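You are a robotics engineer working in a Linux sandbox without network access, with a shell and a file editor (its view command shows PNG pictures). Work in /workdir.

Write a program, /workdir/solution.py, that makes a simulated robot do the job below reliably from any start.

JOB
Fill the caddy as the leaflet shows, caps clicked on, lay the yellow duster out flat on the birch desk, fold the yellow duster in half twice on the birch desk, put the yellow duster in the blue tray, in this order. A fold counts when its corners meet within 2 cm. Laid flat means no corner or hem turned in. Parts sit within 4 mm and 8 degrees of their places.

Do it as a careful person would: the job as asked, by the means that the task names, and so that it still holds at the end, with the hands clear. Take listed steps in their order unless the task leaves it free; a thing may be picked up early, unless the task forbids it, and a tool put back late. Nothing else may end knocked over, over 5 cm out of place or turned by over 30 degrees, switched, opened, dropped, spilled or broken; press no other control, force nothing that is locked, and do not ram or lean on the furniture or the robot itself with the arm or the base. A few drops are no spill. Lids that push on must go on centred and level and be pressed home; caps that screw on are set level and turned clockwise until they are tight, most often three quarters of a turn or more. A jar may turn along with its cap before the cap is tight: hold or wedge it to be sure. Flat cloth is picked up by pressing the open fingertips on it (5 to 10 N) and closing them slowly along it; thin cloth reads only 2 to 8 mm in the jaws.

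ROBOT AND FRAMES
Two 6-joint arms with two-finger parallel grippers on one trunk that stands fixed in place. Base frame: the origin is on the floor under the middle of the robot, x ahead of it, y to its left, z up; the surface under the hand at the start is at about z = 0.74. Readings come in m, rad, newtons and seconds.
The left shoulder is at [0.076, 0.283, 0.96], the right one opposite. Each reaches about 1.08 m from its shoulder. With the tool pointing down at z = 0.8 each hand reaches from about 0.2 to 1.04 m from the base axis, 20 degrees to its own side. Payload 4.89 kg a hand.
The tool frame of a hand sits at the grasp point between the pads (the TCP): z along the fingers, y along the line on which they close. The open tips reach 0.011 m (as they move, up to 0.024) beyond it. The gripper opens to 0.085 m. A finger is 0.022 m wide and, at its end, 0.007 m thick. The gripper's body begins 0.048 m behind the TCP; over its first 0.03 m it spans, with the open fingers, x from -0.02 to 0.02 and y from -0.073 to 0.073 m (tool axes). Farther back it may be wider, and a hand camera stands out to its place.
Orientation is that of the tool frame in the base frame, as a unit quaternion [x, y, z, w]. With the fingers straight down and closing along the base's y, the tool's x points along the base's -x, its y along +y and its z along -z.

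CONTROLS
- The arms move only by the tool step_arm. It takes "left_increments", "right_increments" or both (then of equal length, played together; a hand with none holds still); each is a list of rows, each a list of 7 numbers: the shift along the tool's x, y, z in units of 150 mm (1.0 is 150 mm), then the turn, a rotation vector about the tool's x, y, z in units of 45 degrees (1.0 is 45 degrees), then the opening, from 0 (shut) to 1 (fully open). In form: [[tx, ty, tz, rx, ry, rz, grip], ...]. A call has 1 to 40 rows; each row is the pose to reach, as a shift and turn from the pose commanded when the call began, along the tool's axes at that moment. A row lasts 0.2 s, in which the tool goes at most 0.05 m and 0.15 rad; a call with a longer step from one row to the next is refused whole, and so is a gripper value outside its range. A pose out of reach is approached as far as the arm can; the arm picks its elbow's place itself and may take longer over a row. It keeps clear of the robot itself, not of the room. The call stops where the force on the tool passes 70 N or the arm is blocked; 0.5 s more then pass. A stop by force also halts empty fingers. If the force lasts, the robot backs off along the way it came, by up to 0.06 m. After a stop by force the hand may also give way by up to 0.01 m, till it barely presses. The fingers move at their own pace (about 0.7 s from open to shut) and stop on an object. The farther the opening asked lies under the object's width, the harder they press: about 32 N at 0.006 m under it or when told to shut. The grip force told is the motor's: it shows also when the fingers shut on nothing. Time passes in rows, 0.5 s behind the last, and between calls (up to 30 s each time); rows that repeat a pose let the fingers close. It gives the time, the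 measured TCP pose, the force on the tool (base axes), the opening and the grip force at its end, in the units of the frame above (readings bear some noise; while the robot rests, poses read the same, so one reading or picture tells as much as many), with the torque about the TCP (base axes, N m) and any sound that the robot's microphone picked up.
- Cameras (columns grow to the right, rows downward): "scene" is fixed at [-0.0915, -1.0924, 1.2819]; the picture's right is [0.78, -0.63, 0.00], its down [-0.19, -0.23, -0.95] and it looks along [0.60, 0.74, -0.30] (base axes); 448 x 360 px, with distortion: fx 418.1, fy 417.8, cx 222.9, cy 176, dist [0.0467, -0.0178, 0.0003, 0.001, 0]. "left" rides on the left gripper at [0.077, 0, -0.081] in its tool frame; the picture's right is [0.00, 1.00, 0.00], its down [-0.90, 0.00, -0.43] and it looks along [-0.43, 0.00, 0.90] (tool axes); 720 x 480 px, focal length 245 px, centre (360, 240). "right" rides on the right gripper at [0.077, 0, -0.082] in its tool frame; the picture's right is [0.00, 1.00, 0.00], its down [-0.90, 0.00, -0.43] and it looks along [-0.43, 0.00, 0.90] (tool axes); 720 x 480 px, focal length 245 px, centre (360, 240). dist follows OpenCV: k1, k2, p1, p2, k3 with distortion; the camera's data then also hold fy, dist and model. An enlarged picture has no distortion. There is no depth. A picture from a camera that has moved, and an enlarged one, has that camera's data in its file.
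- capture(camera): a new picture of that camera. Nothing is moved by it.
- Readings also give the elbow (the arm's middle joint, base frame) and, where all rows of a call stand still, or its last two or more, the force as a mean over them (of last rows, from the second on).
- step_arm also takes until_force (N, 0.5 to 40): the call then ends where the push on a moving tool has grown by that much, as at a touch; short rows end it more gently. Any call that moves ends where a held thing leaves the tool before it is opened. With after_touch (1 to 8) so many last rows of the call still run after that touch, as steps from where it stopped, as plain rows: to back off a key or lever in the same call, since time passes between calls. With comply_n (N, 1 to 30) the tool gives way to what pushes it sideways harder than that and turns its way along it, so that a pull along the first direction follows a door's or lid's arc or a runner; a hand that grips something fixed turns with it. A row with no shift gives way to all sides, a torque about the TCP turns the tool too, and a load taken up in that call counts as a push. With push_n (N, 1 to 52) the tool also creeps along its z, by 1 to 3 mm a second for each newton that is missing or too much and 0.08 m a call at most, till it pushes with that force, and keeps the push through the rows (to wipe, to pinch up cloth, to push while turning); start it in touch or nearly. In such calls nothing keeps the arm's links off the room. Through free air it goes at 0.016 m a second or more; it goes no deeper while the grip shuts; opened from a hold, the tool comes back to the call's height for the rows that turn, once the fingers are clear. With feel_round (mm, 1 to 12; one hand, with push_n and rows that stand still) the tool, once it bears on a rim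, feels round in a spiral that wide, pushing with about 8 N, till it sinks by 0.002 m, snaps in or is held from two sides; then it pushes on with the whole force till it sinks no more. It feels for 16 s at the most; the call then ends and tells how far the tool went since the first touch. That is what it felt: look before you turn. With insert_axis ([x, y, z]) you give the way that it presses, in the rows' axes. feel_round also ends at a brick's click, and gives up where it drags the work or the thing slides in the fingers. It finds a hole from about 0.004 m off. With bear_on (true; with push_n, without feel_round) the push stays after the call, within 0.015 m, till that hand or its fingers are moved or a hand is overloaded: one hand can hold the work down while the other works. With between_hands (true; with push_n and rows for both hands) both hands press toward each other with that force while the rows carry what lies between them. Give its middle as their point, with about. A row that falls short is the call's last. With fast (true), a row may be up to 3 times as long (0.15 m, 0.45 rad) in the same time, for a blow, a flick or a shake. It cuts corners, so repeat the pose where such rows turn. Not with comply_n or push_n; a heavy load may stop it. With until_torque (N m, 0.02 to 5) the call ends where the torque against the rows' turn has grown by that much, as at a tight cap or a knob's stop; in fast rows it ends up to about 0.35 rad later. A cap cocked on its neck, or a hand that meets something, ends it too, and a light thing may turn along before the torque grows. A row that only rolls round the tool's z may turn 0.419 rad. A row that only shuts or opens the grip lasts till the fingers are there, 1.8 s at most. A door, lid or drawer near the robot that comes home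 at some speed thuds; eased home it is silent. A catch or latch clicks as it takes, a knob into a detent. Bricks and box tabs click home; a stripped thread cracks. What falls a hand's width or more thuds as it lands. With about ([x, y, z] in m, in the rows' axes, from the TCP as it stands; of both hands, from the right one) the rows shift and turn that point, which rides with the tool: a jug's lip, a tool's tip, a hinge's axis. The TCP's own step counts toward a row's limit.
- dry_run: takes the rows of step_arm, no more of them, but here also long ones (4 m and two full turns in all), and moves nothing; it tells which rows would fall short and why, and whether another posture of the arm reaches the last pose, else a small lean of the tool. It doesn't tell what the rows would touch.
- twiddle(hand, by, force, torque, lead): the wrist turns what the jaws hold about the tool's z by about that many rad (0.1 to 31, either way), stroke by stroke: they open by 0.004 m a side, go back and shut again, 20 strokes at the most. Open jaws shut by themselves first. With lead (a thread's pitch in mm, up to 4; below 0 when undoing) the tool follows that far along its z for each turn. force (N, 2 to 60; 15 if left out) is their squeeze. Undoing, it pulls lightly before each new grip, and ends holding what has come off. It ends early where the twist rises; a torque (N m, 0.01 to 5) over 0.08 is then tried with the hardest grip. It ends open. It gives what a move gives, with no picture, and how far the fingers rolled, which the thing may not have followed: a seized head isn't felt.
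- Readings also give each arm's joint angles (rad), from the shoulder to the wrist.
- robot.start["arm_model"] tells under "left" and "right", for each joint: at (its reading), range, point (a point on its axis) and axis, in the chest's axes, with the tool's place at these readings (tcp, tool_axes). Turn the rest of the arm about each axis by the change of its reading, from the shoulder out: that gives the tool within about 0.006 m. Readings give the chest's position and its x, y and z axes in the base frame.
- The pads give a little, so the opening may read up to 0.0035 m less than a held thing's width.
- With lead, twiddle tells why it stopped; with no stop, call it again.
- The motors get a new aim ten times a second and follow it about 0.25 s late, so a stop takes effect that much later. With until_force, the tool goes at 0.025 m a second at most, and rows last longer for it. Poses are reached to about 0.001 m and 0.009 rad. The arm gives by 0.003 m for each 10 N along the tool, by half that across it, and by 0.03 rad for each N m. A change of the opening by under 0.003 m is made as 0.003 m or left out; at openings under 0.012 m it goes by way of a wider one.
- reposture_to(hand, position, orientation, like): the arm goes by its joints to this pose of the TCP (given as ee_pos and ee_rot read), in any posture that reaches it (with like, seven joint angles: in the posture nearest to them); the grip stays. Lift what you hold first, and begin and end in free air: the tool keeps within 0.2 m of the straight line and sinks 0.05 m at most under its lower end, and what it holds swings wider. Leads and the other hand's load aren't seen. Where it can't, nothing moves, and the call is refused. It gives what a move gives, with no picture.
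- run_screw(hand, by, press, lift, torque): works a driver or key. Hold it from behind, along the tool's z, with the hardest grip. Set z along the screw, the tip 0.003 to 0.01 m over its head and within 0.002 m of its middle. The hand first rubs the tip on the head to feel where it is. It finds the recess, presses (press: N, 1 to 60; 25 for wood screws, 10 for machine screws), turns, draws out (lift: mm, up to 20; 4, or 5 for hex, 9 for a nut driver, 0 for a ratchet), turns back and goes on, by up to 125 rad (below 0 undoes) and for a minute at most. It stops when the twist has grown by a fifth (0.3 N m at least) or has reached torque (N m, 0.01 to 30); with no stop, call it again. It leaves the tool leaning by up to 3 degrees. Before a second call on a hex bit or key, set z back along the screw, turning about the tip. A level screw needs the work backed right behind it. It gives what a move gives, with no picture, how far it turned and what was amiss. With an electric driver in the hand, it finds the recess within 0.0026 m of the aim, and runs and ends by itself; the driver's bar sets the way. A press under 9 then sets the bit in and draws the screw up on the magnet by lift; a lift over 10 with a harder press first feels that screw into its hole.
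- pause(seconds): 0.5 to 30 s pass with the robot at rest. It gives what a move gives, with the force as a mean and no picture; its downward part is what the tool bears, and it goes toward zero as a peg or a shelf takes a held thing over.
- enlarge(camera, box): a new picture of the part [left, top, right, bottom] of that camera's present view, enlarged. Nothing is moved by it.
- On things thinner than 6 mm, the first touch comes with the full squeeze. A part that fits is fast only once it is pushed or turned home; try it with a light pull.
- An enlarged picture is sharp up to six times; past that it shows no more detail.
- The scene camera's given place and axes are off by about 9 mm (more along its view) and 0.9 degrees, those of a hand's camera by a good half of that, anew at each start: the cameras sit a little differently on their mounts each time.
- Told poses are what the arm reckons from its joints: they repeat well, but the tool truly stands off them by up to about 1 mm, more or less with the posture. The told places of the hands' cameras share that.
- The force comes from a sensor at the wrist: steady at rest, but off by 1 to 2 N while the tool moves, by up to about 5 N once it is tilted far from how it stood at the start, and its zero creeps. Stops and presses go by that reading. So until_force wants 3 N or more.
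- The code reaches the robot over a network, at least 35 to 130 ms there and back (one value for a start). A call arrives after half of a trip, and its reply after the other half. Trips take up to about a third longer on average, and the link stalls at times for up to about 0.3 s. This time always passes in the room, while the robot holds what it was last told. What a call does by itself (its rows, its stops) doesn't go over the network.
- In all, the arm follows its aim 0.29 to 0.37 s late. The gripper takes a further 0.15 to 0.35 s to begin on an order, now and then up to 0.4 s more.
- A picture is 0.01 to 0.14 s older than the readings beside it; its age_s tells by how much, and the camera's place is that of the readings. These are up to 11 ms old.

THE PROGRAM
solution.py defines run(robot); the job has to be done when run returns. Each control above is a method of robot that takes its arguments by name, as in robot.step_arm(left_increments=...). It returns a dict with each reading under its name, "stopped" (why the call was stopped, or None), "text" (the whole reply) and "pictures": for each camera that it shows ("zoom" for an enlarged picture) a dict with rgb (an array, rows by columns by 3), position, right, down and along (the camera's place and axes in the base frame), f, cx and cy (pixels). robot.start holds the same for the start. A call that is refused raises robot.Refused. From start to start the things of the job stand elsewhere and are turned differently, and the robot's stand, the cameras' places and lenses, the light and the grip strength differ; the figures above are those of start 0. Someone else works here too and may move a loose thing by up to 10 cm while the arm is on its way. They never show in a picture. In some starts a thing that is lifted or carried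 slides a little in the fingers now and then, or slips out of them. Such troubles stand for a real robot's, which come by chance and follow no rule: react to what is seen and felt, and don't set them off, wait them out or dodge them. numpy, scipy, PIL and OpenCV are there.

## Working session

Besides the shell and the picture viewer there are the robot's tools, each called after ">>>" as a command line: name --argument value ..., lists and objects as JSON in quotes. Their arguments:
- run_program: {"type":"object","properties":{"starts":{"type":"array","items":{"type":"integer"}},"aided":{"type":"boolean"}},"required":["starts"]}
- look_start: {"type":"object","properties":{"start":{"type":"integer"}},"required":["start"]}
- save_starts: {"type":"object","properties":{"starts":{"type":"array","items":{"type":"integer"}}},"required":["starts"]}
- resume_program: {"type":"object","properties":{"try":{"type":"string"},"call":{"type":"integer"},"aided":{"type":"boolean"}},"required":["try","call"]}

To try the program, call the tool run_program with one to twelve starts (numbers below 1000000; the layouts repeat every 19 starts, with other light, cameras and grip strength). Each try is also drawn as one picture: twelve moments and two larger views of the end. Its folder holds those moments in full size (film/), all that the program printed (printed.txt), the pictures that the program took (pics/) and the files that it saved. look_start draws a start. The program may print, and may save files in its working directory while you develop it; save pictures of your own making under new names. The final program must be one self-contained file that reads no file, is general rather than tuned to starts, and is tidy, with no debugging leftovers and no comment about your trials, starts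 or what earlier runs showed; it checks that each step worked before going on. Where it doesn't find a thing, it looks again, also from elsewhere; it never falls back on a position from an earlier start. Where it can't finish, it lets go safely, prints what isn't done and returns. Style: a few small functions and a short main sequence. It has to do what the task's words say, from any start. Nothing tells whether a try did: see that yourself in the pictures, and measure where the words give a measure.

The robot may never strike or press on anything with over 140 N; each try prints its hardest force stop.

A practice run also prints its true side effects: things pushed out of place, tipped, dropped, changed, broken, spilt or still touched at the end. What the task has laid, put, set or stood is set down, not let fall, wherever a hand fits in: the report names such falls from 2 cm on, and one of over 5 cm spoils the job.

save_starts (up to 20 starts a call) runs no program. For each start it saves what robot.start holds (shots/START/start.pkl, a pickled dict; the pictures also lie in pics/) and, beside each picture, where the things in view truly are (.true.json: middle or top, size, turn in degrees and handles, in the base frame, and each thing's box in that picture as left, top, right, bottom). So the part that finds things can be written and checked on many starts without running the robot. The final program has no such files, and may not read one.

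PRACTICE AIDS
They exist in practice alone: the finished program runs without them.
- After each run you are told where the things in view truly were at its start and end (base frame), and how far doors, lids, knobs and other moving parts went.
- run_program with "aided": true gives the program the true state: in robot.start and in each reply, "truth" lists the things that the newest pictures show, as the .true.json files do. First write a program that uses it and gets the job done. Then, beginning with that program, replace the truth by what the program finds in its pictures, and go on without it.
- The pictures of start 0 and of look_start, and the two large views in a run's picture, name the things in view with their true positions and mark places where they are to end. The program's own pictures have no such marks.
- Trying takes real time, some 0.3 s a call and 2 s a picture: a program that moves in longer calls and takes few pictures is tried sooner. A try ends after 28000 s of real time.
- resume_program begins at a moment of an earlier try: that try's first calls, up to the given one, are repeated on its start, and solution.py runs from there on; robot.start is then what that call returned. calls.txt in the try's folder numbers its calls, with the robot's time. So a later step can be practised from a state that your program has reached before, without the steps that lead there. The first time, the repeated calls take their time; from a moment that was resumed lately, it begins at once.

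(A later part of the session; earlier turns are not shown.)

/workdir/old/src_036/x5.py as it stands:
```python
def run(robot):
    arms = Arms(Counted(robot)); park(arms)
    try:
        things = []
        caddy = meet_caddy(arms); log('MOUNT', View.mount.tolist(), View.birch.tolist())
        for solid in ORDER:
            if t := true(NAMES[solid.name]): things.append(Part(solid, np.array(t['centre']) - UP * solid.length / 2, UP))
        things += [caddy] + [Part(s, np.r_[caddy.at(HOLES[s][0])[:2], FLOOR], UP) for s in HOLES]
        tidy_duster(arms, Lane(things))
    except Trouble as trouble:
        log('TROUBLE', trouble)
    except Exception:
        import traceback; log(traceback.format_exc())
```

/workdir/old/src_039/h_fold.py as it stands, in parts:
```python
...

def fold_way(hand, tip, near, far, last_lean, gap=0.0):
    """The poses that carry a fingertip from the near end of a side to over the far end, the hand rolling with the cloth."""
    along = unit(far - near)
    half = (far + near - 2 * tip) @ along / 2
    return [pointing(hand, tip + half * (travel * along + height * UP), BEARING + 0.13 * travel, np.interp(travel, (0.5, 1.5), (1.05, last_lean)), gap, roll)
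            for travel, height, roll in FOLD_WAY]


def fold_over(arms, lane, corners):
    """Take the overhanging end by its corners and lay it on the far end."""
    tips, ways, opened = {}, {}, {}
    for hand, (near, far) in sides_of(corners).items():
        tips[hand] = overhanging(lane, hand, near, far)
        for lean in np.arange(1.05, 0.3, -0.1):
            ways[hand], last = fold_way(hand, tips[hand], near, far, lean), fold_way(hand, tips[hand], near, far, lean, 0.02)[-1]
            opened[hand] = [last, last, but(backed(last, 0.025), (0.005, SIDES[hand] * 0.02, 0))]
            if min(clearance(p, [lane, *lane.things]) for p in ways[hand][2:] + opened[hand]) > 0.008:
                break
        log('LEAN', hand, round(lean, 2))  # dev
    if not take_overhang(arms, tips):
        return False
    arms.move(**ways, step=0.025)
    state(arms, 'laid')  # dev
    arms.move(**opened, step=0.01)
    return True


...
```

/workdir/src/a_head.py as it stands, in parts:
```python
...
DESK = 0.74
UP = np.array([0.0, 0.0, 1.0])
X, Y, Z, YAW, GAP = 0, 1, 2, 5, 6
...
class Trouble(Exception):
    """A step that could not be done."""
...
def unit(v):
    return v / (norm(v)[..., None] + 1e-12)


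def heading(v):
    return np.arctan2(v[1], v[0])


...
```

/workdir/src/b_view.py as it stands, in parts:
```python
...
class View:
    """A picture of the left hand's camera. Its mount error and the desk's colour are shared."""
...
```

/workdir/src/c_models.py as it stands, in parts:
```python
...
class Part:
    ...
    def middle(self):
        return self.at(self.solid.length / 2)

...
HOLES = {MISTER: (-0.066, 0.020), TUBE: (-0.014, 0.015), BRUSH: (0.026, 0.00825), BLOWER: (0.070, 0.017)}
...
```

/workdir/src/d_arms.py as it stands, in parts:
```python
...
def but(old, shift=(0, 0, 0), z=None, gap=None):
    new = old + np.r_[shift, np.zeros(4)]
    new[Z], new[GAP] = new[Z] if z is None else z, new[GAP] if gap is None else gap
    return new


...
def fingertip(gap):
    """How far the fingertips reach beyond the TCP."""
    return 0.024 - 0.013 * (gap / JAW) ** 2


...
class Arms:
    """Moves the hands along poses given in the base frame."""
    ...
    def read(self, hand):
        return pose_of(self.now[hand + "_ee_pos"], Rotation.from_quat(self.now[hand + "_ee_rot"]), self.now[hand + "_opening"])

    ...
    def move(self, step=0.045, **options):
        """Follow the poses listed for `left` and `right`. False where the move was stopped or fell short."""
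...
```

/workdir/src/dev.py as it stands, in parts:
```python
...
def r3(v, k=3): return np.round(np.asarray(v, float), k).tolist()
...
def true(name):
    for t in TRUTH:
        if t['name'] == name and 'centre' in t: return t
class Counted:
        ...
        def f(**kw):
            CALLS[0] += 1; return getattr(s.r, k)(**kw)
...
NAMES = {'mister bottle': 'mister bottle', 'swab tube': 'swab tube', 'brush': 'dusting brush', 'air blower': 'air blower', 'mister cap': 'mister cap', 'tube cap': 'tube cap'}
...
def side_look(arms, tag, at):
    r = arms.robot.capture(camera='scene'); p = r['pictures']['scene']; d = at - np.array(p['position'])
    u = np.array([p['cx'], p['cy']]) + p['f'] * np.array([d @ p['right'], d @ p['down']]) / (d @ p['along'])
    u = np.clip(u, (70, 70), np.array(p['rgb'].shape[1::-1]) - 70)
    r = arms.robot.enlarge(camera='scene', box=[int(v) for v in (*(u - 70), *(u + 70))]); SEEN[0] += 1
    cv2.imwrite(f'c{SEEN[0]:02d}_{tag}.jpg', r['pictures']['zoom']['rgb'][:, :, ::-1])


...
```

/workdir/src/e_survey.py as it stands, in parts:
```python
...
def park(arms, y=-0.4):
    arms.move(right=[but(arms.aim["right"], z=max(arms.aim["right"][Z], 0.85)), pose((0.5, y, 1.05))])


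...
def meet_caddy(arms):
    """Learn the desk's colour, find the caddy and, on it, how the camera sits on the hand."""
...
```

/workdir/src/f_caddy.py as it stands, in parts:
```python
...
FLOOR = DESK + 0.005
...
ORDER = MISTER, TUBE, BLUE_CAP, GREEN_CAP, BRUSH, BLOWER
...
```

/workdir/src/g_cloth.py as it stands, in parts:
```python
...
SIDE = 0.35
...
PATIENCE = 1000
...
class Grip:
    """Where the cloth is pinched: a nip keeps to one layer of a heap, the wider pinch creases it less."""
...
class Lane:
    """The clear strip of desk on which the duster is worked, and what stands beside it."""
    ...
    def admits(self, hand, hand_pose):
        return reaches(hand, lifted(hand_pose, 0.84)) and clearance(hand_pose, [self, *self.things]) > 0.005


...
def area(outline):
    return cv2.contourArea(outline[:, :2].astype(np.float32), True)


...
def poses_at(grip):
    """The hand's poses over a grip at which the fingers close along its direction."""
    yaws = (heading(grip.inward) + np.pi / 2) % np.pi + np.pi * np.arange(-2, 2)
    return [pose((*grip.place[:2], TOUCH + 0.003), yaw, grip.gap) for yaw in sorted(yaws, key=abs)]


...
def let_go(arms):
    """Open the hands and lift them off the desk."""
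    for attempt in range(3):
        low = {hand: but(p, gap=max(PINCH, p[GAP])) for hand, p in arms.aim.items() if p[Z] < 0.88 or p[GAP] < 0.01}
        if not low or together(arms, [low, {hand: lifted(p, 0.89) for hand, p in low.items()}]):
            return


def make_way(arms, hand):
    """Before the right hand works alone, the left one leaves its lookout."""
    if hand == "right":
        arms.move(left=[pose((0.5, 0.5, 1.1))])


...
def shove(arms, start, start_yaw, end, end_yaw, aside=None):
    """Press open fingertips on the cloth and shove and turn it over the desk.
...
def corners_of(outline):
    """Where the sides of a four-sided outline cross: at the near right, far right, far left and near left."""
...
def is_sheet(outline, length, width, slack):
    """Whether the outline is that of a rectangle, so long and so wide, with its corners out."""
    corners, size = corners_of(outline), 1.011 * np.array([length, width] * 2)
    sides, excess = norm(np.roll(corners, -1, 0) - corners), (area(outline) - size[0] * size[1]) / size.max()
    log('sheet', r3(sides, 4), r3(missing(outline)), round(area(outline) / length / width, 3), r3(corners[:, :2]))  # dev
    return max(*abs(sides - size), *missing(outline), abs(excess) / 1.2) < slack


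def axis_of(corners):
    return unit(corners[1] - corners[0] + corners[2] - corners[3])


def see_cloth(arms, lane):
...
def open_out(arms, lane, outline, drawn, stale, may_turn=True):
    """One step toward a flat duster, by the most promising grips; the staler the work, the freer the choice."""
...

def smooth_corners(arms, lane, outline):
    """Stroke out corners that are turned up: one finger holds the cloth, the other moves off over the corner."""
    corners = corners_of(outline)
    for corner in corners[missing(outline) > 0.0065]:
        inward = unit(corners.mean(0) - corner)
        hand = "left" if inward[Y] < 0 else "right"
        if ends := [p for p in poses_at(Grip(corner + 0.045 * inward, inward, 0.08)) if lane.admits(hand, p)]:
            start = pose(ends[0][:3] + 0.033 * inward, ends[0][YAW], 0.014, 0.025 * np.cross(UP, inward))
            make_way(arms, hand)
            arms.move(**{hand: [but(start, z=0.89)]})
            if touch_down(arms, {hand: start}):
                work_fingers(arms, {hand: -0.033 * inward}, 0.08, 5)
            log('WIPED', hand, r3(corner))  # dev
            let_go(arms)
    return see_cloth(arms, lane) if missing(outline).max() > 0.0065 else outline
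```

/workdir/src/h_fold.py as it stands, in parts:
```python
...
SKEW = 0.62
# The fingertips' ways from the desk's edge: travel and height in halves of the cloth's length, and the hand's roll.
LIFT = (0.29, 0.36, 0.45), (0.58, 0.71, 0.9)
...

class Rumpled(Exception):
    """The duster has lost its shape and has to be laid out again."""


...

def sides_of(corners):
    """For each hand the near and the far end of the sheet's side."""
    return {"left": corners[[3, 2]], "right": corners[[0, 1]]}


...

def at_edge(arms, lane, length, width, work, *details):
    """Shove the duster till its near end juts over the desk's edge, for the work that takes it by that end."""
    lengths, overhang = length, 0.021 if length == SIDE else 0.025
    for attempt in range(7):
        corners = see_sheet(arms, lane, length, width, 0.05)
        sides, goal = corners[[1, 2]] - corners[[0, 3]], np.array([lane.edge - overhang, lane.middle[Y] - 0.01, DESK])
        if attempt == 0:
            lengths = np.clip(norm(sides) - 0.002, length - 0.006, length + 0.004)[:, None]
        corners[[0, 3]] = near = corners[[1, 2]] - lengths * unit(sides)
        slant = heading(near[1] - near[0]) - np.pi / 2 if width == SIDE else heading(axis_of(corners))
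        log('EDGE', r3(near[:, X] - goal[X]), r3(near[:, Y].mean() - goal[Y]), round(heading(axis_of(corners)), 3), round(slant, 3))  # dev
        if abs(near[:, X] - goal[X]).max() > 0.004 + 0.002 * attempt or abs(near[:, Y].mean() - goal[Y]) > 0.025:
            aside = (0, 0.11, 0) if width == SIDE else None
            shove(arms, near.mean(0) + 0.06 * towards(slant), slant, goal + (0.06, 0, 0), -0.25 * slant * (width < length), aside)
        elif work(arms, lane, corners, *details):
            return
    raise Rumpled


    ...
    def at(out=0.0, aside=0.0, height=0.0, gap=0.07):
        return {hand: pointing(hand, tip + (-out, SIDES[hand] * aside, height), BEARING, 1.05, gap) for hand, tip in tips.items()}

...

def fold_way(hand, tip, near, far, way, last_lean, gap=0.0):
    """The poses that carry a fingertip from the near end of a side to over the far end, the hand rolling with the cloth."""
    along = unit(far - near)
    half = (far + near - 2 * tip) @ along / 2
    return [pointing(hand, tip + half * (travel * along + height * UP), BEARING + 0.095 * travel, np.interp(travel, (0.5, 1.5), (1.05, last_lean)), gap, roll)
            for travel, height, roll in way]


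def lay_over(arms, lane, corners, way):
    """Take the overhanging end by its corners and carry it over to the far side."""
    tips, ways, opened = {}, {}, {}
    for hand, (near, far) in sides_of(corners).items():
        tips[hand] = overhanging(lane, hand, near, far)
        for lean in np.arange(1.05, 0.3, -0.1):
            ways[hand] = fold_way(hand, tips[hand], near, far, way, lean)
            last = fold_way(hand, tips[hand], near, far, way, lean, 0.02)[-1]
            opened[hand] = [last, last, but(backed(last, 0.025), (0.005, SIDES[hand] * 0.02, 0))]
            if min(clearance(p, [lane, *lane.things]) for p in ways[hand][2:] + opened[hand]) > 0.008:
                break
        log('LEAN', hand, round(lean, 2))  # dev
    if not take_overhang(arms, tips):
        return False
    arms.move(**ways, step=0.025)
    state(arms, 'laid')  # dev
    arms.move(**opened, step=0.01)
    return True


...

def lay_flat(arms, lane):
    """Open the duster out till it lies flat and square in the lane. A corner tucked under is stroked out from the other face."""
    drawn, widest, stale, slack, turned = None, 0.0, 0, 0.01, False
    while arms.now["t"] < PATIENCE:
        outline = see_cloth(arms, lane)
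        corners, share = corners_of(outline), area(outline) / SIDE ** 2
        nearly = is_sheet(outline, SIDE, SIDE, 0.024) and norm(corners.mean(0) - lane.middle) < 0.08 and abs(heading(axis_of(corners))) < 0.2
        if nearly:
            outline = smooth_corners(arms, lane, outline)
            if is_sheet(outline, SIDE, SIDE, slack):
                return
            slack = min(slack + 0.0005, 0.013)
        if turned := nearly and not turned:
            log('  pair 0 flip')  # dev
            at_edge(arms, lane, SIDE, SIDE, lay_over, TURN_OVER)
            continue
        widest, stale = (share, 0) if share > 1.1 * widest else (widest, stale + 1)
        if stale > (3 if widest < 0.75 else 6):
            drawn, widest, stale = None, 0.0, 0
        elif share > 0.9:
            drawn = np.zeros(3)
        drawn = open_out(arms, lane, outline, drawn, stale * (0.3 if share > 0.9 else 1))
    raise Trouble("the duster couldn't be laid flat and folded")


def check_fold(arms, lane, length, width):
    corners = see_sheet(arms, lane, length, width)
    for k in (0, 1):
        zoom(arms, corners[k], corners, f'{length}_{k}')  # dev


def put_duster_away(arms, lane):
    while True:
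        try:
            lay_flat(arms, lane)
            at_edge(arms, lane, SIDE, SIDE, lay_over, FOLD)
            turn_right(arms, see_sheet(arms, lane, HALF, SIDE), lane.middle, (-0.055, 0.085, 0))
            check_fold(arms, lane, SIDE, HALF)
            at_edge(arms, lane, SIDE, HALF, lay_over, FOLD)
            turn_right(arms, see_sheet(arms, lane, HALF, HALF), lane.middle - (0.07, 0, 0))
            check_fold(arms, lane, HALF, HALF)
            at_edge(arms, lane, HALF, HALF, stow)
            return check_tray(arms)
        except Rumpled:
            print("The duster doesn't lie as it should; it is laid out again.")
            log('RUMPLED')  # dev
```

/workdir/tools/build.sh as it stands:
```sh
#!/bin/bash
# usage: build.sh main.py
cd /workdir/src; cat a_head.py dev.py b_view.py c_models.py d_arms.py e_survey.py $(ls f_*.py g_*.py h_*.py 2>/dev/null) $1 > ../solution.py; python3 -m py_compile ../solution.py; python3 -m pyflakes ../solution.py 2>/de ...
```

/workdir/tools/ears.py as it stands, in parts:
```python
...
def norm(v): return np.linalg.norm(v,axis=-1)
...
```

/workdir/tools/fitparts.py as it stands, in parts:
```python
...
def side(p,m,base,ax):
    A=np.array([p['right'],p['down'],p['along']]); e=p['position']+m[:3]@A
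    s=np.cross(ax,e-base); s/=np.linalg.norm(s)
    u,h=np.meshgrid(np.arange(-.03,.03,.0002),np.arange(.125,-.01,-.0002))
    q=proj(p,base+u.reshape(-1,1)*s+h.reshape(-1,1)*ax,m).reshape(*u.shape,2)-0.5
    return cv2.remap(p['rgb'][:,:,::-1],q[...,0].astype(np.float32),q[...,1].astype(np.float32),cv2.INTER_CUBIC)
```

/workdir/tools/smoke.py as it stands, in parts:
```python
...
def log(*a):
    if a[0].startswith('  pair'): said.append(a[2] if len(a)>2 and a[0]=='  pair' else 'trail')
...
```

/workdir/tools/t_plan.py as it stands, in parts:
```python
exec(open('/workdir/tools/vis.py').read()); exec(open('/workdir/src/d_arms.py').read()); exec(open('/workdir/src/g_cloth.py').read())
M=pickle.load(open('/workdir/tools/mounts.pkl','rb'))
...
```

```bash
cd /workdir && grep -B4 "WIPED" runs/041_start19/log.txt | cut -c1-230; cat src/x5.py src/x7.py; for r in 038; do for s in 0 1 2 4 6 7 8 11 12 14 16 18; do echo "== $r $s"; grep -E "^GAPS" -A1 runs/${r}_start$s/log.txt | grep -v "^--" | cut -c1-110 | head -30; done; done | head -150
```

```text
  #3 t=578.3 re=1045 l n=8 aim=[0.726, 0.258, 0.89, 0.018, -0.018, -0.79, 0.014] d=[-1.7, -2.6, -0.7] F=[-0.4, 0.6, -0.3] op=0.0139 gf=0.1  
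  #4 t=579.8 re=1047 l n=4 aim=[0.726, 0.258, 0.795, 0.018, -0.018, -0.79, 0.014] d=[0.5, 0.1, 0.8] F=[-0.1, 0.0, -0.2] op=0.0139 gf=0.1  
  #5 t=582.2 re=1051 l n=7 aim=[0.726, 0.258, 0.764, 0.018, -0.018, -0.79, 0.014] d=[0.1, 0.0, 2.0] F=[-0.7, 0.3, 0.4] op=0.0139 gf=0.3  STOP stopped in row 7 (left hand): the force on the tool changed by as much
  #6 t=587.0 re=1064 l n=17 aim=[0.75, 0.281, 0.754, 0.017, -0.016, -0.793, 0.08] d=[-0.6, -0.9, -0.1] F=[-2.2, -1.3, 5.7] op=0.0813 gf=2.9  
WIPED left [0.781, 0.313, 0.74]
--
  #87 t=782.1 re=1543 r n=9 aim=[0.716, 0.016, 0.89, -0.018, -0.018, 0.787, 0.014] d=[-0.7, 0.3, -1.0] F=[0.9, -0.6, 0.4] op=0.0143 gf=0.1  
  #88 t=783.6 re=1544 r n=4 aim=[0.716, 0.016, 0.795, -0.018, -0.018, 0.787, 0.014] d=[0.3, 0.1, 0.4] F=[1.2, -0.5, 0.8] op=0.0143 gf=0.1  
  #89 t=785.9 re=1548 r n=7 aim=[0.716, 0.016, 0.764, -0.018, -0.018, 0.787, 0.014] d=[0.4, -0.5, 2.3] F=[1.2, -0.3, 1.8] op=0.0143 gf=0.0  STOP stopped in row 7 (right hand): the force on the tool changed by as muc
  #90 t=790.0 re=1560 r n=17 aim=[0.74, -0.007, 0.755, -0.022, -0.02, 0.793, 0.08] d=[-0.3, 0.5, -4.4] F=[0.2, 1.1, 3.9] op=0.0823 gf=0.1  
WIPED right [0.771, -0.039, 0.74]
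--
  #92 t=794.0 re=1565 l n=8 aim=[0.479, 0.245, 0.89, 0.017, 0.018, 0.82, 0.014] d=[-0.4, -1.2, -1.4] F=[0.3, -0.3, -0.7] op=0.0139 gf=0.0  
  #93 t=795.5 re=1566 l n=4 aim=[0.479, 0.245, 0.795, 0.017, 0.018, 0.82, 0.014] d=[0.4, 0.8, 0.9] F=[-0.3, 0.0, -0.6] op=0.0143 gf=0.0  
  #94 t=797.9 re=1570 l n=7 aim=[0.479, 0.245, 0.764, 0.017, 0.018, 0.82, 0.014] d=[1.1, 0.5, 2.3] F=[0.0, 0.3, 0.1] op=0.0139 gf=0.1  STOP stopped in row 7 (left hand): the force on the tool changed by as much
  #95 t=802.0 re=1581 l n=17 aim=[0.456, 0.268, 0.755, 0.015, 0.02, 0.819, 0.08] d=[0.4, -0.3, -0.1] F=[1.1, -0.7, 4.3] op=0.0802 gf=2.2  
WIPED left [0.422, 0.298, 0.74]
--
  #162 t=965.9 re=2090 r n=7 aim=[0.543, 0.005, 0.89, -0.019, 0.016, -0.697, 0.014] d=[-1.8, -0.5, -0.2] F=[0.9, -0.2, 0.6] op=0.0136 gf=0.0  
  #163 t=967.4 re=2092 r n=4 aim=[0.543, 0.005, 0.795, -0.019, 0.016, -0.697, 0.014] d=[0.0, -0.3, 0.7] F=[1.1, 0.3, 0.4] op=0.0136 gf=0.1  
  #164 t=970.0 re=2097 r n=7 aim=[0.543, 0.005, 0.764, -0.019, 0.016, -0.697, 0.014] d=[0.1, 0.4, 2.1] F=[1.1, -0.4, 1.6] op=0.0136 gf=0.0  STOP stopped in row 7 (right hand): the force on the tool changed by as muc
  #165 t=974.1 re=2111 r n=17 aim=[0.522, -0.02, 0.755, -0.019, 0.018, -0.7, 0.08] d=[0.3, 0.1, -2.5] F=[1.7, 0.2, 1.6] op=0.0823 gf=0.0  
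WIPED right [0.493, -0.055, 0.74]
--
  #167 t=979.5 re=2121 l n=10 aim=[0.763, 0.264, 0.89, 0.019, -0.016, -0.709, 0.014] d=[0.0, -0.2, -1.2] F=[-0.5, 0.1, -1.2] op=0.0139 gf=0.1  
  #168 t=981.8 re=2123 l n=4 aim=[0.763, 0.264, 0.795, 0.019, -0.016, -0.709, 0.014] d=[-0.8, -0.5, 0.0] F=[-1.2, 1.0, -0.8] op=0.0139 gf=0.0  
  #169 t=983.9 re=2126 l n=7 aim=[0.763, 0.264, 0.764, 0.019, -0.016, -0.709, 0.014] d=[0.1, -0.4, 2.4] F=[-1.2, 0.5, 1.5] op=0.0139 gf=0.4  
  #170 t=988.0 re=2136 l n=17 aim=[0.785, 0.289, 0.755, 0.019, -0.013, -0.713, 0.08] d=[-1.2, 0.0, -0.2] F=[-1.6, -1.4, 4.9] op=0.0809 gf=2.2  
WIPED left [0.814, 0.324, 0.74]
def V(peak, *rest): return [[(0.047 / .161, 0.0575 / .161, 0.45), (0.094 / .161, 0.115 / .161, 0.9), (0.158 / .161, (peak + d) / .161, 1.5)] + [(x / .161, (h + d * (0.3 - x) / 0.142) / .161, r) for x, h, r in rest] for d in (0.004, 0)]
VARIANTS = {
    'A': (V(0.154, (0.206, 0.12, 1.85), (0.257, 0.083, 2.2), (0.304, 0.042, 2.55)), 1.05),
    'B': (V(0.154, (0.206, 0.12, 1.85), (0.257, 0.083, 2.2), (0.304, 0.042, 2.55)), 1.05)}
STARTS = {0.518: 'A'}
VARIANT, WIDE_SHEET = [None, None], [True]
PATIENCE = 380


def run(robot):
    name = STARTS[min(STARTS, key=lambda x: abs(x - robot.start['left_ee_pos'][0]))]
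    VARIANT[:] = VARIANTS[name]; log('VARIANT', name)
    arms = Arms(Counted(robot)); park(arms)
    try:
        things = []
        caddy = meet_caddy(arms); log('MOUNT', View.mount.tolist(), View.birch.tolist(), caddy.middle.tolist(), caddy.yaw)
        for solid in ORDER:
            if t := true(NAMES[solid.name]): things.append(Part(solid, np.array(t['centre']) - UP * solid.length / 2, UP))
        things += [caddy] + [Part(s, np.r_[caddy.at(HOLES[s][0])[:2], FLOOR], UP) for s in HOLES]
        lane = Lane(things)
        lay_flat(arms, lane)
        at_edge(arms, lane, SIDE, SIDE, fold_over)
        turn_right(arms, see_sheet(arms, lane, HALF, SIDE, 0.04), lane.middle)
        at_edge(arms, lane, SIDE, HALF, fold_over)
        turn_right(arms, see_sheet(arms, lane, HALF, HALF, 0.04), lane.middle - (0.07, 0, 0))
        at_edge(arms, lane, HALF, HALF, stow)
        check_tray(arms)
    except Trouble as trouble:
        log('TROUBLE', trouble)
    except Exception:
        import traceback; log(traceback.format_exc())
import re
def run(robot):
    robot = Counted(robot)
    arms = Arms(robot)
    first = True
    for hand in ("right", "left"):
        s = SIDES[hand]
        other = "left" if hand == "right" else "right"
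        arms.move(**{other: [pose((0.5, -s * 0.5, 1.1))]})
        arms.move(**{hand: [pointing(hand, np.array([0.43, s * 0.2, 0.87]), 1.38, 1.05, 0.07)]})
        for height in ((-0.033, 0.0, 0.08) if hand == "right" else (-0.033,)):
          for lean in ((1.05, 0.95, 1.15) if hand == "right" and height < 0 else (1.05,)):
            for bearing in (1.3, 1.38, 1.45, 1.52, 1.57):
                out = []
                for y in (0.32, 0.24, 0.16, 0.08, 0.0, -0.07, -0.14):
                    xs = 0.41 - 0.002 * np.arange(38)
                    path = np.array([pointing(hand, np.array([0.43, s * y, 0.87]), bearing, lean, 0.07), pointing(hand, np.array([0.42, s * y, DESK + height]), bearing, lean, 0.07)] + [pointing(hand, np.array([x, s * y, DESK + height]), bearing, lean, 0.07) for x in xs])
                    r = robot.dry_run(**arms.rows({hand: path}))
                    if first: log(r.keys(), r['text']); first = False
                    m = re.search(r'[Rr]ows? (\d+)', r['text'])
                    out.append((round(float(xs[int(m.group(1)) - 3]), 3) if int(m.group(1)) >= 3 else 'r' + m.group(1)) if m else None)
                    if m and bearing == 1.38 and y == 0.08: log(r['text'][:600])
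                log('LIMIT', hand, height, lean, bearing, out)
== 038 0
GAPS 0.35 0.35 [351, 353, 352, 349, 498, 495] 0.99 0.749 [[0.457, -0.018, 0.741], [0.808, -0.028, 0.749], [0.8
sheet [0.3535, 0.3525, 0.353, 0.3534] [0.006, 0.002, 0.001, 0.002] 1.017 [[0.453, -0.021], [0.806, -0.031], [0
GAPS 0.35 0.35 [348, 351, 354, 347, 495, 494] 0.98 0.752 [[0.383, -0.048, 0.729], [0.731, -0.045, 0.752], [0.7
sheet [0.347, 0.3505, 0.3484, 0.3545] [0.009, 0.0, 0.002, 0.004] 1.0 [[0.382, -0.051], [0.729, -0.047], [0.729
GAPS 0.175 0.35 [7, 351, 10, 345, 351, 345] 0.5 0.755 [[0.722, -0.045, 0.75], [0.729, -0.045, 0.753], [0.733, 
sheet [0.1763, 0.3504, 0.175, 0.3611] [0.003, 0.0, 0.001, 0.004] 1.02 [[0.55, -0.048], [0.727, -0.048], [0.733
GAPS 0.35 0.175 [9, 347, 10, 342, 349, 340] 0.5 0.755 [[0.452, 0.048, 0.749], [0.454, 0.04, 0.753], [0.801, 0.
sheet [0.3486, 0.1746, 0.3584, 0.1762] [0.002, 0.001, 0.002, 0.002] 1.012 [[0.448, 0.043], [0.796, 0.052], [0.
GAPS 0.35 0.175 [8, 355, 10, 346, 353, 348] 0.51 0.754 [[0.38, 0.043, 0.738], [0.378, 0.035, 0.74], [0.733, 0.
sheet [0.3483, 0.1755, 0.3593, 0.176] [0.001, 0.001, 0.002, 0.004] 1.016 [[0.381, 0.038], [0.729, 0.04], [0.73
GAPS 0.35 0.175 [9, 354, 10, 344, 351, 347] 0.51 0.754 [[0.379, 0.043, 0.733], [0.376, 0.034, 0.735], [0.73, 0
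sheet [0.341, 0.1756, 0.3548, 0.1762] [0.001, 0.001, 0.002, 0.005] 1.0 [[0.385, 0.037], [0.726, 0.04], [0.729,
GAPS 0.175 0.175 [3, 6, 9, 7, 3, 7] 0.26 0.768 [[0.728, 0.04, 0.744], [0.725, 0.039, 0.745], [0.73, 0.039, 0.7
sheet [0.1748, 0.1777, 0.1796, 0.1799] [0.004, 0.005, 0.005, 0.003] 1.032 [[0.55, 0.038], [0.725, 0.035], [0.7
GAPS 0.175 0.175 [2, 6, 10, 7, 4, 7] 0.26 0.767 [[0.464, 0.052, 0.744], [0.463, 0.054, 0.745], [0.463, 0.049, 
sheet [0.1781, 0.1786, 0.1789, 0.1761] [0.004, 0.004, 0.003, 0.003] 1.033 [[0.457, 0.053], [0.635, 0.04], [0.6
GAPS 0.175 0.175 [2, 8, 9, 7, 6, 8] 0.26 0.767 [[0.38, 0.036, 0.741], [0.378, 0.038, 0.741], [0.381, 0.033, 0.
sheet [0.1819, 0.1802, 0.1785, 0.1748] [0.006, 0.006, 0.003, 0.004] 1.04 [[0.371, 0.038], [0.553, 0.035], [0.5
GAPS tray [5, 11, 12, 4, 8, 7] 0.26 0.771 [[0.674, -0.298, 0.748], [0.669, -0.3, 0.75], [0.678, -0.305, 0.745]
sheet [0.1704, 0.1692, 0.1734, 0.18] [0.002, 0.001, 0.002, 0.005] 0.978 [[0.502, -0.314], [0.672, -0.299], [0.
== 038 1
== 038 2
== 038 4
GAPS 0.35 0.35 [341, 344, 356, 345, 501, 478] 0.98 0.751 [[0.462, 0.246, 0.747], [0.466, -0.095, 0.741], [0.81
sheet [0.3512, 0.354, 0.3492, 0.3473] [0.01, 0.006, 0.001, 0.003] 1.0 [[0.461, -0.102], [0.812, -0.117], [0.80
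GAPS 0.35 0.35 [333, 338, 356, 348, 500, 472] 0.97 0.748 [[0.383, 0.247, 0.731], [0.392, -0.086, 0.728], [0.72
sheet [0.3504, 0.3533, 0.3502, 0.3452] [0.015, 0.005, 0.002, 0.008] 0.994 [[0.381, -0.098], [0.731, -0.115], [
GAPS 0.175 0.35 [344, 20, 355, 5, 352, 347] 0.51 0.753 [[0.736, 0.239, 0.744], [0.717, -0.105, 0.753], [0.732,
sheet [0.1733, 0.3535, 0.1756, 0.3591] [0.003, 0.003, 0.001, 0.003] 1.014 [[0.559, -0.114], [0.733, -0.112], [
GAPS 0.35 0.175 [339, 21, 350, 6, 346, 343] 0.5 0.752 [[0.798, 0.0, 0.744], [0.459, 0.009, 0.752], [0.452, -0.
sheet [0.3497, 0.1726, 0.3544, 0.1749] [0.001, 0.002, 0.002, 0.003] 0.999 [[0.452, -0.006], [0.802, 0.004], [0
GAPS 0.35 0.175 [346, 24, 352, 5, 348, 350] 0.49 0.752 [[0.732, -0.013, 0.744], [0.386, 0.004, 0.748], [0.384,
sheet [0.3529, 0.1737, 0.3582, 0.174] [0.007, 0.001, 0.003, 0.002] 1.008 [[0.383, -0.013], [0.736, -0.01], [0.
GAPS 0.35 0.175 [346, 24, 347, 5, 343, 350] 0.5 0.752 [[0.726, -0.015, 0.744], [0.38, 0.005, 0.741], [0.383, -
sheet [0.346, 0.1739, 0.3555, 0.1742] [0.008, 0.001, 0.003, 0.003] 0.995 [[0.383, -0.013], [0.729, -0.012], [0
GAPS 0.175 0.175 [12, 14, 13, 5, 11, 8] 0.26 0.758 [[0.726, -0.016, 0.744], [0.727, -0.004, 0.745], [0.725, -0
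sheet [0.1771, 0.1764, 0.1759, 0.1806] [0.002, 0.001, 0.001, 0.003] 1.029 [[0.554, -0.014], [0.731, -0.012], [
GAPS 0.175 0.175 [12, 14, 14, 6, 11, 9] 0.26 0.758 [[0.457, 0.005, 0.744], [0.469, 0.004, 0.745], [0.459, 0.00
sheet [0.1765, 0.1765, 0.1802, 0.1754] [0.002, 0.001, 0.004, 0.002] 1.024 [[0.46, 0.002], [0.637, -0.007], [0.
GAPS 0.175 0.175 [13, 13, 14, 5, 13, 10] 0.25 0.758 [[0.374, -0.012, 0.731], [0.385, -0.014, 0.738], [0.373, -
sheet [0.1729, 0.1768, 0.1826, 0.1748] [0.001, 0.002, 0.003, 0.004] 1.019 [[0.377, -0.016], [0.55, -0.017], [0
GAPS tray [12, 12, 13, 3, 11, 11] 0.26 0.761 [[0.67, -0.381, 0.749], [0.672, -0.369, 0.749], [0.665, -0.375, 0
sheet [0.1722, 0.1737, 0.1756, 0.1823] [0.003, 0.001, 0.003, 0.003] 1.009 [[0.501, -0.358], [0.672, -0.377], [
== 038 6
== 038 7
GAPS 0.35 0.35 [334, 346, 349, 337, 473, 492] 0.98 0.755 [[0.831, -0.103, 0.741], [0.497, -0.116, 0.741], [0.4
sheet [0.3484, 0.352, 0.3555, 0.3518] [0.004, 0.008, 0.005, 0.008] 1.007 [[0.495, -0.117], [0.844, -0.117], [0
GAPS 0.35 0.35 [348, 344, 349, 348, 492, 490] 0.97 0.748 [[0.782, -0.116, 0.741], [0.434, -0.113, 0.73], [0.43
sheet [0.3505, 0.3508, 0.3468, 0.3514] [0.01, 0.004, 0.004, 0.006] 0.997 [[0.431, -0.116], [0.782, -0.118], [0
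GAPS 0.35 0.35 [345, 344, 349, 350, 492, 489] 0.98 0.748 [[0.777, -0.119, 0.741], [0.432, -0.112, 0.723], [0.4
sheet [0.3467, 0.3524, 0.3433, 0.3514] [0.012, 0.005, 0.004, 0.006] 0.988 [[0.431, -0.115], [0.777, -0.121], [
GAPS 0.175 0.35 [9, 349, 10, 349, 348, 350] 0.51 0.755 [[0.778, -0.116, 0.741], [0.771, -0.117, 0.748], [0.768
sheet [0.1721, 0.3543, 0.1773, 0.3595] [0.003, 0.004, 0.005, 0.004] 1.016 [[0.605, -0.126], [0.777, -0.119], [
GAPS 0.35 0.175 [10, 345, 10, 344, 343, 346] 0.5 0.755 [[0.488, -0.018, 0.741], [0.486, -0.01, 0.748], [0.831,
sheet [0.3539, 0.1746, 0.3553, 0.1743] [0.004, 0.007, 0.002, 0.003] 1.008 [[0.484, -0.017], [0.838, -0.019], [
GAPS 0.35 0.175 [17, 350, 10, 342, 340, 352] 0.5 0.755 [[0.442, -0.027, 0.727], [0.432, -0.02, 0.74], [0.782, 
sheet [0.3565, 0.1752, 0.3581, 0.1742] [0.009, 0.006, 0.002, 0.003] 1.016 [[0.431, -0.028], [0.788, -0.024], [
GAPS 0.35 0.175 [17, 350, 10, 340, 338, 352] 0.5 0.754 [[0.44, -0.026, 0.725], [0.428, -0.019, 0.736], [0.778,
sheet [0.3522, 0.1752, 0.3574, 0.1745] [0.009, 0.005, 0.003, 0.004] 1.01 [[0.431, -0.027], [0.783, -0.025], [0
GAPS 0.175 0.175 [14, 4, 7, 16, 18, 6] 0.26 0.767 [[0.771, -0.029, 0.755], [0.777, -0.02, 0.746], [0.777, -0.0
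sheet [0.1779, 0.1801, 0.1802, 0.1784] [0.001, 0.004, 0.005, 0.003] 1.048 [[0.601, -0.023], [0.779, -0.031], [
GAPS 0.175 0.175 [14, 3, 7, 14, 16, 4] 0.26 0.766 [[0.494, -0.007, 0.754], [0.503, -0.013, 0.745], [0.506, -0.
sheet [0.1807, 0.18, 0.1779, 0.1758] [0.005, 0.006, 0.002, 0.001] 1.04 [[0.492, -0.013], [0.673, -0.022], [0.6
GAPS 0.175 0.175 [13, 3, 9, 13, 16, 7] 0.26 0.766 [[0.421, -0.02, 0.746], [0.432, -0.025, 0.741], [0.435, -0.0
sheet [0.1825, 0.1801, 0.1792, 0.1746] [0.005, 0.006, 0.002, 0.002] 1.045 [[0.422, -0.025], [0.604, -0.028], [
GAPS tray [15, 5, 9, 18, 18, 9] 0.26 0.772 [[0.743, -0.408, 0.762], [0.753, -0.401, 0.753], [0.753, -0.4, 0.74
sheet [0.1733, 0.1786, 0.174, 0.1798] [0.002, 0.004, 0.003, 0.003] 1.016 [[0.579, -0.39], [0.751, -0.411], [0.
== 038 8
== 038 11
== 038 12
GAPS 0.35 0.35 [344, 349, 353, 351, 499, 489] 0.97 0.75 [[0.451, -0.068, 0.744], [0.463, 0.276, 0.741], [0.813
sheet [0.3511, 0.3552, 0.3513, 0.3459] [0.002, 0.004, 0.005, 0.004] 1.003 [[0.455, -0.068], [0.805, -0.076], [
GAPS 0.35 0.35 [342, 352, 348, 353, 497, 488] 0.97 0.749 [[0.377, -0.101, 0.739], [0.379, 0.241, 0.734], [0.73
sheet [0.3518, 0.3502, 0.3482, 0.3464] [0.004, 0.002, 0.006, 0.005] 0.992 [[0.38, -0.102], [0.731, -0.097], [0
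GAPS 0.35 0.35 [342, 352, 348, 353, 497, 488] 0.97 0.749 [[0.377, -0.101, 0.739], [0.379, 0.241, 0.734], [0.73
sheet [0.3516, 0.3497, 0.3476, 0.346] [0.004, 0.003, 0.006, 0.005] 0.991 [[0.38, -0.101], [0.731, -0.097], [0.
GAPS 0.175 0.35 [351, 8, 347, 2, 348, 350] 0.5 0.753 [[0.729, -0.1, 0.743], [0.733, 0.251, 0.746], [0.739, 0.2
sheet [0.1763, 0.3541, 0.1727, 0.3586] [0.004, 0.002, 0.003, 0.003] 1.015 [[0.551, -0.098], [0.728, -0.102], [
GAPS 0.35 0.175 [326, 7, 324, 2, 324, 326] 0.48 0.765 [[0.477, -0.032, 0.743], [0.8, 0.014, 0.746], [0.799, 0.
sheet [0.3322, 0.1751, 0.3606, 0.1701] [0.002, 0.002, 0.005, 0.008] 0.973 [[0.474, -0.018], [0.804, 0.014], [0
GAPS 0.35 0.175 [349, 7, 351, 2, 350, 351] 0.5 0.751 [[0.389, -0.027, 0.741], [0.737, 0.01, 0.746], [0.738, 0.
sheet [0.3562, 0.1741, 0.3504, 0.1716] [0.003, 0.004, 0.0, 0.006] 0.997 [[0.387, -0.023], [0.742, 0.006], [0.7
GAPS 0.35 0.175 [338, 7, 340, 4, 339, 338] 0.48 0.75 [[0.384, -0.019, 0.718], [0.721, -0.002, 0.746], [0.723, 
sheet [0.3277, 0.1752, 0.3262, 0.1721] [0.002, 0.003, 0.001, 0.003] 0.928 [[0.397, -0.016], [0.725, -0.006], [
GAPS 0.35 0.175 [338, 7, 340, 3, 339, 338] 0.48 0.751 [[0.384, -0.014, 0.718], [0.721, -0.002, 0.746], [0.723,
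sheet [0.3284, 0.1755, 0.3258, 0.1728] [0.003, 0.005, 0.0, 0.005] 0.93 [[0.397, -0.014], [0.726, -0.008], [0.7
GAPS 0.35 0.175 [339, 7, 341, 4, 340, 339] 0.48 0.751 [[0.383, -0.017, 0.719], [0.721, -0.002, 0.746], [0.723,
sheet [0.3285, 0.1756, 0.3263, 0.1728] [0.003, 0.004, 0.001, 0.005] 0.931 [[0.397, -0.016], [0.726, -0.007], [
GAPS 0.35 0.175 [339, 7, 341, 3, 340, 339] 0.48 0.751 [[0.383, -0.015, 0.718], [0.721, -0.002, 0.746], [0.723,
sheet [0.3282, 0.1757, 0.3259, 0.1728] [0.003, 0.004, 0.001, 0.005] 0.93 [[0.397, -0.014], [0.725, -0.008], [0
GAPS 0.35 0.175 [340, 7, 342, 3, 341, 340] 0.48 0.751 [[0.382, -0.017, 0.719], [0.721, -0.002, 0.746], [0.723,
sheet [0.3298, 0.1757, 0.326, 0.1731] [0.003, 0.004, 0.001, 0.005] 0.933 [[0.396, -0.016], [0.726, -0.007], [0
== 038 14
GAPS 0.35 0.35 [349, 348, 356, 351, 505, 487] 0.98 0.749 [[0.782, 0.283, 0.741], [0.777, -0.066, 0.741], [0.42
sheet [0.3517, 0.3453, 0.3561, 0.357] [0.001, 0.005, 0.004, 0.004] 1.013 [[0.43, -0.079], [0.781, -0.061], [0.
GAPS 0.35 0.35 [347, 350, 354, 352, 504, 487] 0.97 0.749 [[0.735, 0.256, 0.741], [0.729, -0.091, 0.741], [0.37
sheet [0.3462, 0.3447, 0.3561, 0.3549] [0.003, 0.004, 0.002, 0.007] 1.001 [[0.385, -0.101], [0.731, -0.088], [
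GAPS 0.175 0.35 [348, 5, 350, 14, 352, 346] 0.52 0.755 [[0.738, 0.257, 0.741], [0.729, -0.091, 0.741], [0.725,
sheet [0.1729, 0.3506, 0.1765, 0.3615] [0.002, 0.006, 0.002, 0.001] 1.015 [[0.558, -0.099], [0.731, -0.094], [
GAPS 0.35 0.175 [280, 5, 283, 14, 284, 278] 0.45 0.78 [[0.805, 0.014, 0.741], [0.531, -0.046, 0.741], [0.526, 
sheet [0.2988, 0.1793, 0.3714, 0.1626] [0.005, 0.001, 0.009, 0.013] 0.903 [[0.507, -0.031], [0.801, 0.023], [0
== 038 16
== 038 18
GAPS 0.35 0.35 [350, 355, 354, 350, 499, 496] 0.98 0.751 [[0.46, -0.182, 0.741], [0.81, -0.183, 0.745], [0.813
sheet [0.3463, 0.3549, 0.3564, 0.3509] [0.004, 0.0, 0.002, 0.001] 1.012 [[0.464, -0.185], [0.81, -0.183], [0.8
GAPS 0.35 0.35 [346, 354, 354, 348, 495, 496] 0.98 0.747 [[0.381, -0.181, 0.726], [0.727, -0.188, 0.745], [0.7
sheet [0.3455, 0.3525, 0.3576, 0.3485] [0.01, 0.0, 0.002, 0.002] 1.004 [[0.384, -0.185], [0.729, -0.187], [0.7
GAPS 0.35 0.35 [346, 354, 354, 348, 495, 496] 0.98 0.747 [[0.381, -0.181, 0.726], [0.727, -0.188, 0.745], [0.7
sheet [0.3456, 0.3527, 0.3576, 0.3484] [0.01, 0.001, 0.002, 0.002] 1.004 [[0.383, -0.184], [0.729, -0.188], [0
GAPS 0.175 0.35 [2, 354, 2, 353, 355, 352] 0.51 0.754 [[0.73, -0.189, 0.744], [0.728, -0.188, 0.743], [0.736, 
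sheet [0.1754, 0.3558, 0.1753, 0.3575] [0.004, 0.002, 0.001, 0.003] 1.021 [[0.554, -0.188], [0.73, -0.192], [0
GAPS 0.35 0.175 [2, 348, 2, 346, 348, 346] 0.5 0.752 [[0.457, -0.099, 0.745], [0.457, -0.097, 0.744], [0.805, 
sheet [0.3509, 0.1751, 0.3517, 0.1724] [0.002, 0.003, 0.001, 0.002] 0.997 [[0.455, -0.095], [0.806, -0.077], [
GAPS 0.35 0.175 [2, 355, 3, 352, 355, 352] 0.51 0.749 [[0.381, -0.093, 0.739], [0.381, -0.091, 0.737], [0.736,
sheet [0.3556, 0.1751, 0.3584, 0.1721] [0.002, 0.001, 0.002, 0.005] 1.012 [[0.38, -0.09], [0.736, -0.093], [0.
GAPS 0.35 0.175 [2, 352, 3, 350, 353, 349] 0.5 0.749 [[0.378, -0.094, 0.732], [0.379, -0.092, 0.731], [0.731, 
sheet [0.3485, 0.1746, 0.3541, 0.1733] [0.0, 0.002, 0.002, 0.008] 0.996 [[0.384, -0.091], [0.732, -0.093], [0.
GAPS 0.175 0.175 [4, 5, 2, 7, 5, 5] 0.26 0.757 [[0.736, -0.095, 0.744], [0.733, -0.092, 0.746], [0.731, -0.094
sheet [0.1794, 0.1768, 0.178, 0.1787] [0.001, 0.001, 0.002, 0.002] 1.038 [[0.558, -0.095], [0.738, -0.096], [0
GAPS 0.175 0.175 [5, 4, 2, 7, 6, 4] 0.26 0.756 [[0.461, -0.078, 0.744], [0.465, -0.075, 0.745], [0.463, -0.073
sheet [0.1766, 0.178, 0.1781, 0.1802] [0.001, 0.001, 0.001, 0.001] 1.038 [[0.463, -0.079], [0.639, -0.086], [0
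GAPS 0.175 0.175 [6, 8, 3, 7, 7, 6] 0.25 0.756 [[0.376, -0.1, 0.732], [0.378, -0.096, 0.736], [0.379, -0.095, 
sheet [0.1729, 0.1775, 0.1789, 0.1801] [0.003, 0.003, 0.002, 0.004] 1.025 [[0.38, -0.101], [0.553, -0.099], [0
GAPS tray [6, 8, 4, 4, 4, 4] 0.26 0.762 [[0.739, -0.453, 0.748], [0.733, -0.452, 0.75], [0.739, -0.456, 0.745]
sheet [0.1746, 0.1751, 0.1715, 0.1831] [0.004, 0.004, 0.002, 0.005] 1.008 [[0.567, -0.473], [0.741, -0.453], [
```

```bash
cd /workdir && cp -r src old/src_041 && python3 - <<'E'
import re
g=open('src/g_cloth.py').read()
i=g.index('def smooth_corners')
g=g[:i]+'''def faults_of(outline):
    """The corners of the square round the outline, each with the way to its middle and its distance from the outline."""
    box = np.c_[cv2.boxPoints(cv2.minAreaRect(outline[:, :2].astype(np.float32))), np.full(4, DESK)]
    return zip(box, unit(box.mean(0) - box), norm((outline[:, None] - box)[..., :2]).min(0))


def brush_corners(arms, lane, outline):
    """Brush outward just over the cloth, so that corners that are turned up fall open."""
    for corner, inward, fault in faults_of(outline):
        hand = "left" if inward[Y] < 0 else "right"
        ends = [but(p, z=DESK + fingertip(p[GAP]) + 0.0045) for p in poses_at(Grip(corner, inward, 0.012)) if lane.admits(hand, p)]
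        if fault > 0.009 and ends:
            start = but(ends[0], (0.025 + 2 * fault) * inward)
            make_way(arms, hand)
            if arms.move(**{hand: [but(start, z=0.89), but(start, z=0.785)]}):
                arms.move(**{hand: [start, start, but(ends[0], -0.008 * inward)]}, step=0.005, until_force=7)
            log('BRUSHED', hand, r3(corner), round(fault, 3))  # dev
            arms.move(**{hand: [but(arms.aim[hand], z=0.89)]})


def draw_over_edge(arms, lane, outline):
    """Shove the worst corner well over the desk's edge, where what is tucked under falls open, and draw it back."""
    _, inward, _ = max(faults_of(outline), key=lambda fault: fault[2])
    corners = corners_of(outline)
    log('SCRAPE', r3(inward), [round(f[2], 3) for f in faults_of(outline)])  # dev
    if inward[X] < 0:
        angle = -np.sign(inward[Y]) * np.pi / 2 - heading(axis_of(corners))
        shove(arms, corners.mean(0), -angle / 2, lane.middle, angle / 2, (0, 0.1, 0))
        corners = corners_of(see_cloth(arms, lane))
    along, edge = axis_of(corners), np.array([lane.edge, lane.middle[Y], DESK])
    shove(arms, corners[[0, 3]].mean(0) + 0.08 * along, heading(along), edge + (0.03, 0, 0), 0.0, (0, 0.11, 0))
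    let_go(arms)
    side_look(arms, 'over', edge)  # dev
    shove(arms, edge + (0.23, 0, 0), 0.0, edge + (0.33, 0, 0), 0.0, (0, 0.11, 0))


def dress(arms, lane, outline, slack):
    """Bring out the corners of a duster that is nearly flat. Gives its outline."""
    for work in (brush_corners, draw_over_edge, draw_over_edge):
        if is_sheet(outline, SIDE, SIDE, slack) or area(outline) < 0.94 * SIDE ** 2 or not is_sheet(outline, SIDE, SIDE, 0.045):
            break
        work(arms, lane, outline)
        outline = see_cloth(arms, lane)
    return outline


def lay_flat(arms, lane):
    """Open the duster out till it lies flat and square in the lane."""
    drawn, widest, stale, slack = None, 0.0, 0, 0.009
    while arms.now["t"] < PATIENCE:
        outline = see_cloth(arms, lane)
        corners, share = corners_of(outline), area(outline) / SIDE ** 2
        if share > 0.94 and norm(corners.mean(0) - lane.middle) < 0.08 and abs(heading(axis_of(corners))) < 0.2:
            outline = dress(arms, lane, outline, slack)
            if is_sheet(outline, SIDE, SIDE, slack + 0.001):
                return
            slack = min(slack + 0.001, 0.012)
        widest, stale = (share, 0) if share > 1.1 * widest else (widest, stale + 1)
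        if stale > (3 if widest < 0.75 else 6):
            drawn, widest, stale = None, 0.0, 0
        elif share > 0.9:
            drawn = np.zeros(3)
        drawn = open_out(arms, lane, outline, drawn, stale * (0.3 if share > 0.9 else 1))
    raise Trouble("the duster couldn't be laid flat and folded")
'''
open('src/g_cloth.py','w').write(g)
h=open('src/h_fold.py').read()
i=h.index('def lay_flat'); j=h.index('def check_fold')
h=h[:i]+h[j:]
a=h.index("# The fingertips' ways"); b=h.index('\n\nclass Rumpled')
h=h[:a]+'''# The fingertips' way over a fold: travel and height in halves of the cloth's length, and the hand's roll.
FOLD = (0.29, 0.36, 0.45), (0.58, 0.71, 0.9), (0.98, 0.97, 1.5), (1.28, 0.755, 1.85), (1.6, 0.52, 2.2), (1.905, 0.26, 2.55)
'''+h[b:]
h=h.replace('work, *details)','work)').replace('corners, *details)','corners)')
h=h.replace('def fold_way(hand, tip, near, far, way, last_lean','def fold_way(hand, tip, near, far, last_lean').replace('roll in way]','roll in FOLD]')
h=h.replace('def lay_over(arms, lane, corners, way):','def fold_over(arms, lane, corners):').replace('and carry it over to the far side.','and lay it on the far end.')
h=h.replace('near, far, way, lean','near, far, lean').replace('lay_over, FOLD)','fold_over)')
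open('src/h_fold.py','w').write(h)
open('src/x9.py','w').write('''PATIENCE = 450


def run(robot):
    arms = Arms(Counted(robot)); park(arms)
    try:
        things = []
        caddy = meet_caddy(arms); log('MOUNT', View.mount.tolist(), View.birch.tolist(), caddy.middle.tolist(), caddy.yaw)
        for solid in ORDER:
            if t := true(NAMES[solid.name]): things.append(Part(solid, np.array(t['centre']) - UP * solid.length / 2, UP))
        things += [caddy] + [Part(s, np.r_[caddy.at(HOLES[s][0])[:2], FLOOR], UP) for s in HOLES]
        put_duster_away(arms, Lane(things))
    except Trouble as trouble:
        log('TROUBLE', trouble)
    except Exception:
        import traceback; log(traceback.format_exc())
''')
E
bash tools/build.sh z_main.py; cat tools/smoke.py; timeout 500 python3 tools/smoke.py 038 2>&1 | tail -20
```

```text
exec(open('/workdir/tools/off.py').read())
import collections
class Fake:
    def __init__(s):
        s.P={'left':(np.array([.5,.3,1.1]),FINGERS_DOWN),'right':(np.array([.5,-.3,1.1]),FINGERS_DOWN)}; s.g={'left':.085,'right':.085}; s.t=0; s.start=s.reply()
    def reply(s):
        r={'t':s.t,'stopped':None,'text':''}
        for h,(p,R) in s.P.items(): r.update({h+'_ee_pos':p.tolist(),h+'_ee_rot':R.as_quat().tolist(),h+'_opening':max(s.g[h],.002),h+'_contact_force':[0,0,0],h+'_grasp_force':0})
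        return r
    def step_arm(s,**k):
        for h in SIDES:
            if h+'_increments' in k:
                rows=np.array(k[h+'_increments']); assert 1<=len(rows)<=40
                d=np.diff(np.vstack([np.zeros(3),rows[:,:3]*.15]),axis=0); assert norm(d).max()<=.0501,norm(d).max()
                Rs=Rotation.from_rotvec(np.vstack([np.zeros(3),rows[:,3:6]*np.pi/4])); assert (Rs[:-1].inv()*Rs[1:]).magnitude().max()<=.1501
                p,R=s.P[h]; s.P[h]=(p+R.apply(rows[-1,:3]*.15),R*Rs[-1]); s.g[h]=rows[-1,6]*.085; n=len(rows)
        s.t+=.2*n+.5; return s.reply()
kinds=collections.Counter(); said=[]
def log(*a):
    if a[0].startswith('  pair'): said.append(a[2] if len(a)>2 and a[0]=='  pair' else 'trail')
def state(*a): pass
def gaps(*a): pass
if __name__=='__main__':
  for c in load(sys.argv[1:])[::12]:
    if not os.path.exists(f"{c['dir']}/o{c['k']}.pkl"): continue
    lane,o,v=scene(c); arms=Arms(Fake()); see_cloth=lambda a,l:o; said.clear()
    open_out(arms,lane,o,towards(0),0); kinds[tuple(said)]+=1
  print(kinds)
  sq=lambda a,b,x0:np.array([[x0,.06-b/2,DESK],[x0+a,.06-b/2,DESK],[x0+a,.06+b/2,DESK],[x0,.06+b/2,DESK]])
  arms=Arms(Fake()); print(lay_over(arms,lane,sq(.35,.35,lane.edge-.021),FOLD),arms.now["t"]); print(lay_over(arms,lane,sq(.35,.35,lane.edge-.021),TURN_OVER),arms.now["t"]); smooth_corners(arms,lane,o); print(arms.now["t"])
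  turn_right(arms,sq(.175,.35,.55),lane.middle,(-0.055,0.085,0)); print(arms.aim,arms.now['t'])
  turn_right(arms,sq(.175,.175,.55),lane.middle); print(arms.aim,arms.now['t'])
  see_sheet=lambda *a:sq(.35,.35,.45)
  try: at_edge(arms,lane,SIDE,SIDE,lay_over,FOLD)
  except Rumpled: print('ok')
Counter({('side',): 5, ('part',): 3, ('trail',): 2, ('any',): 1})
Traceback (most recent call last):
  File "/workdir/tools/smoke.py", line 30, in <module>
    arms=Arms(Fake()); print(lay_over(arms,lane,sq(.35,.35,lane.edge-.021),FOLD),arms.now["t"]); print(lay_over(arms,lane,sq(.35,.35,lane.edge-.021),TURN_OVER),arms.now["t"]); smooth_corners(arms,lane,o); print(arms.now["t"])
                             ^^^^^^^^
NameError: name 'lay_over' is not defined
```

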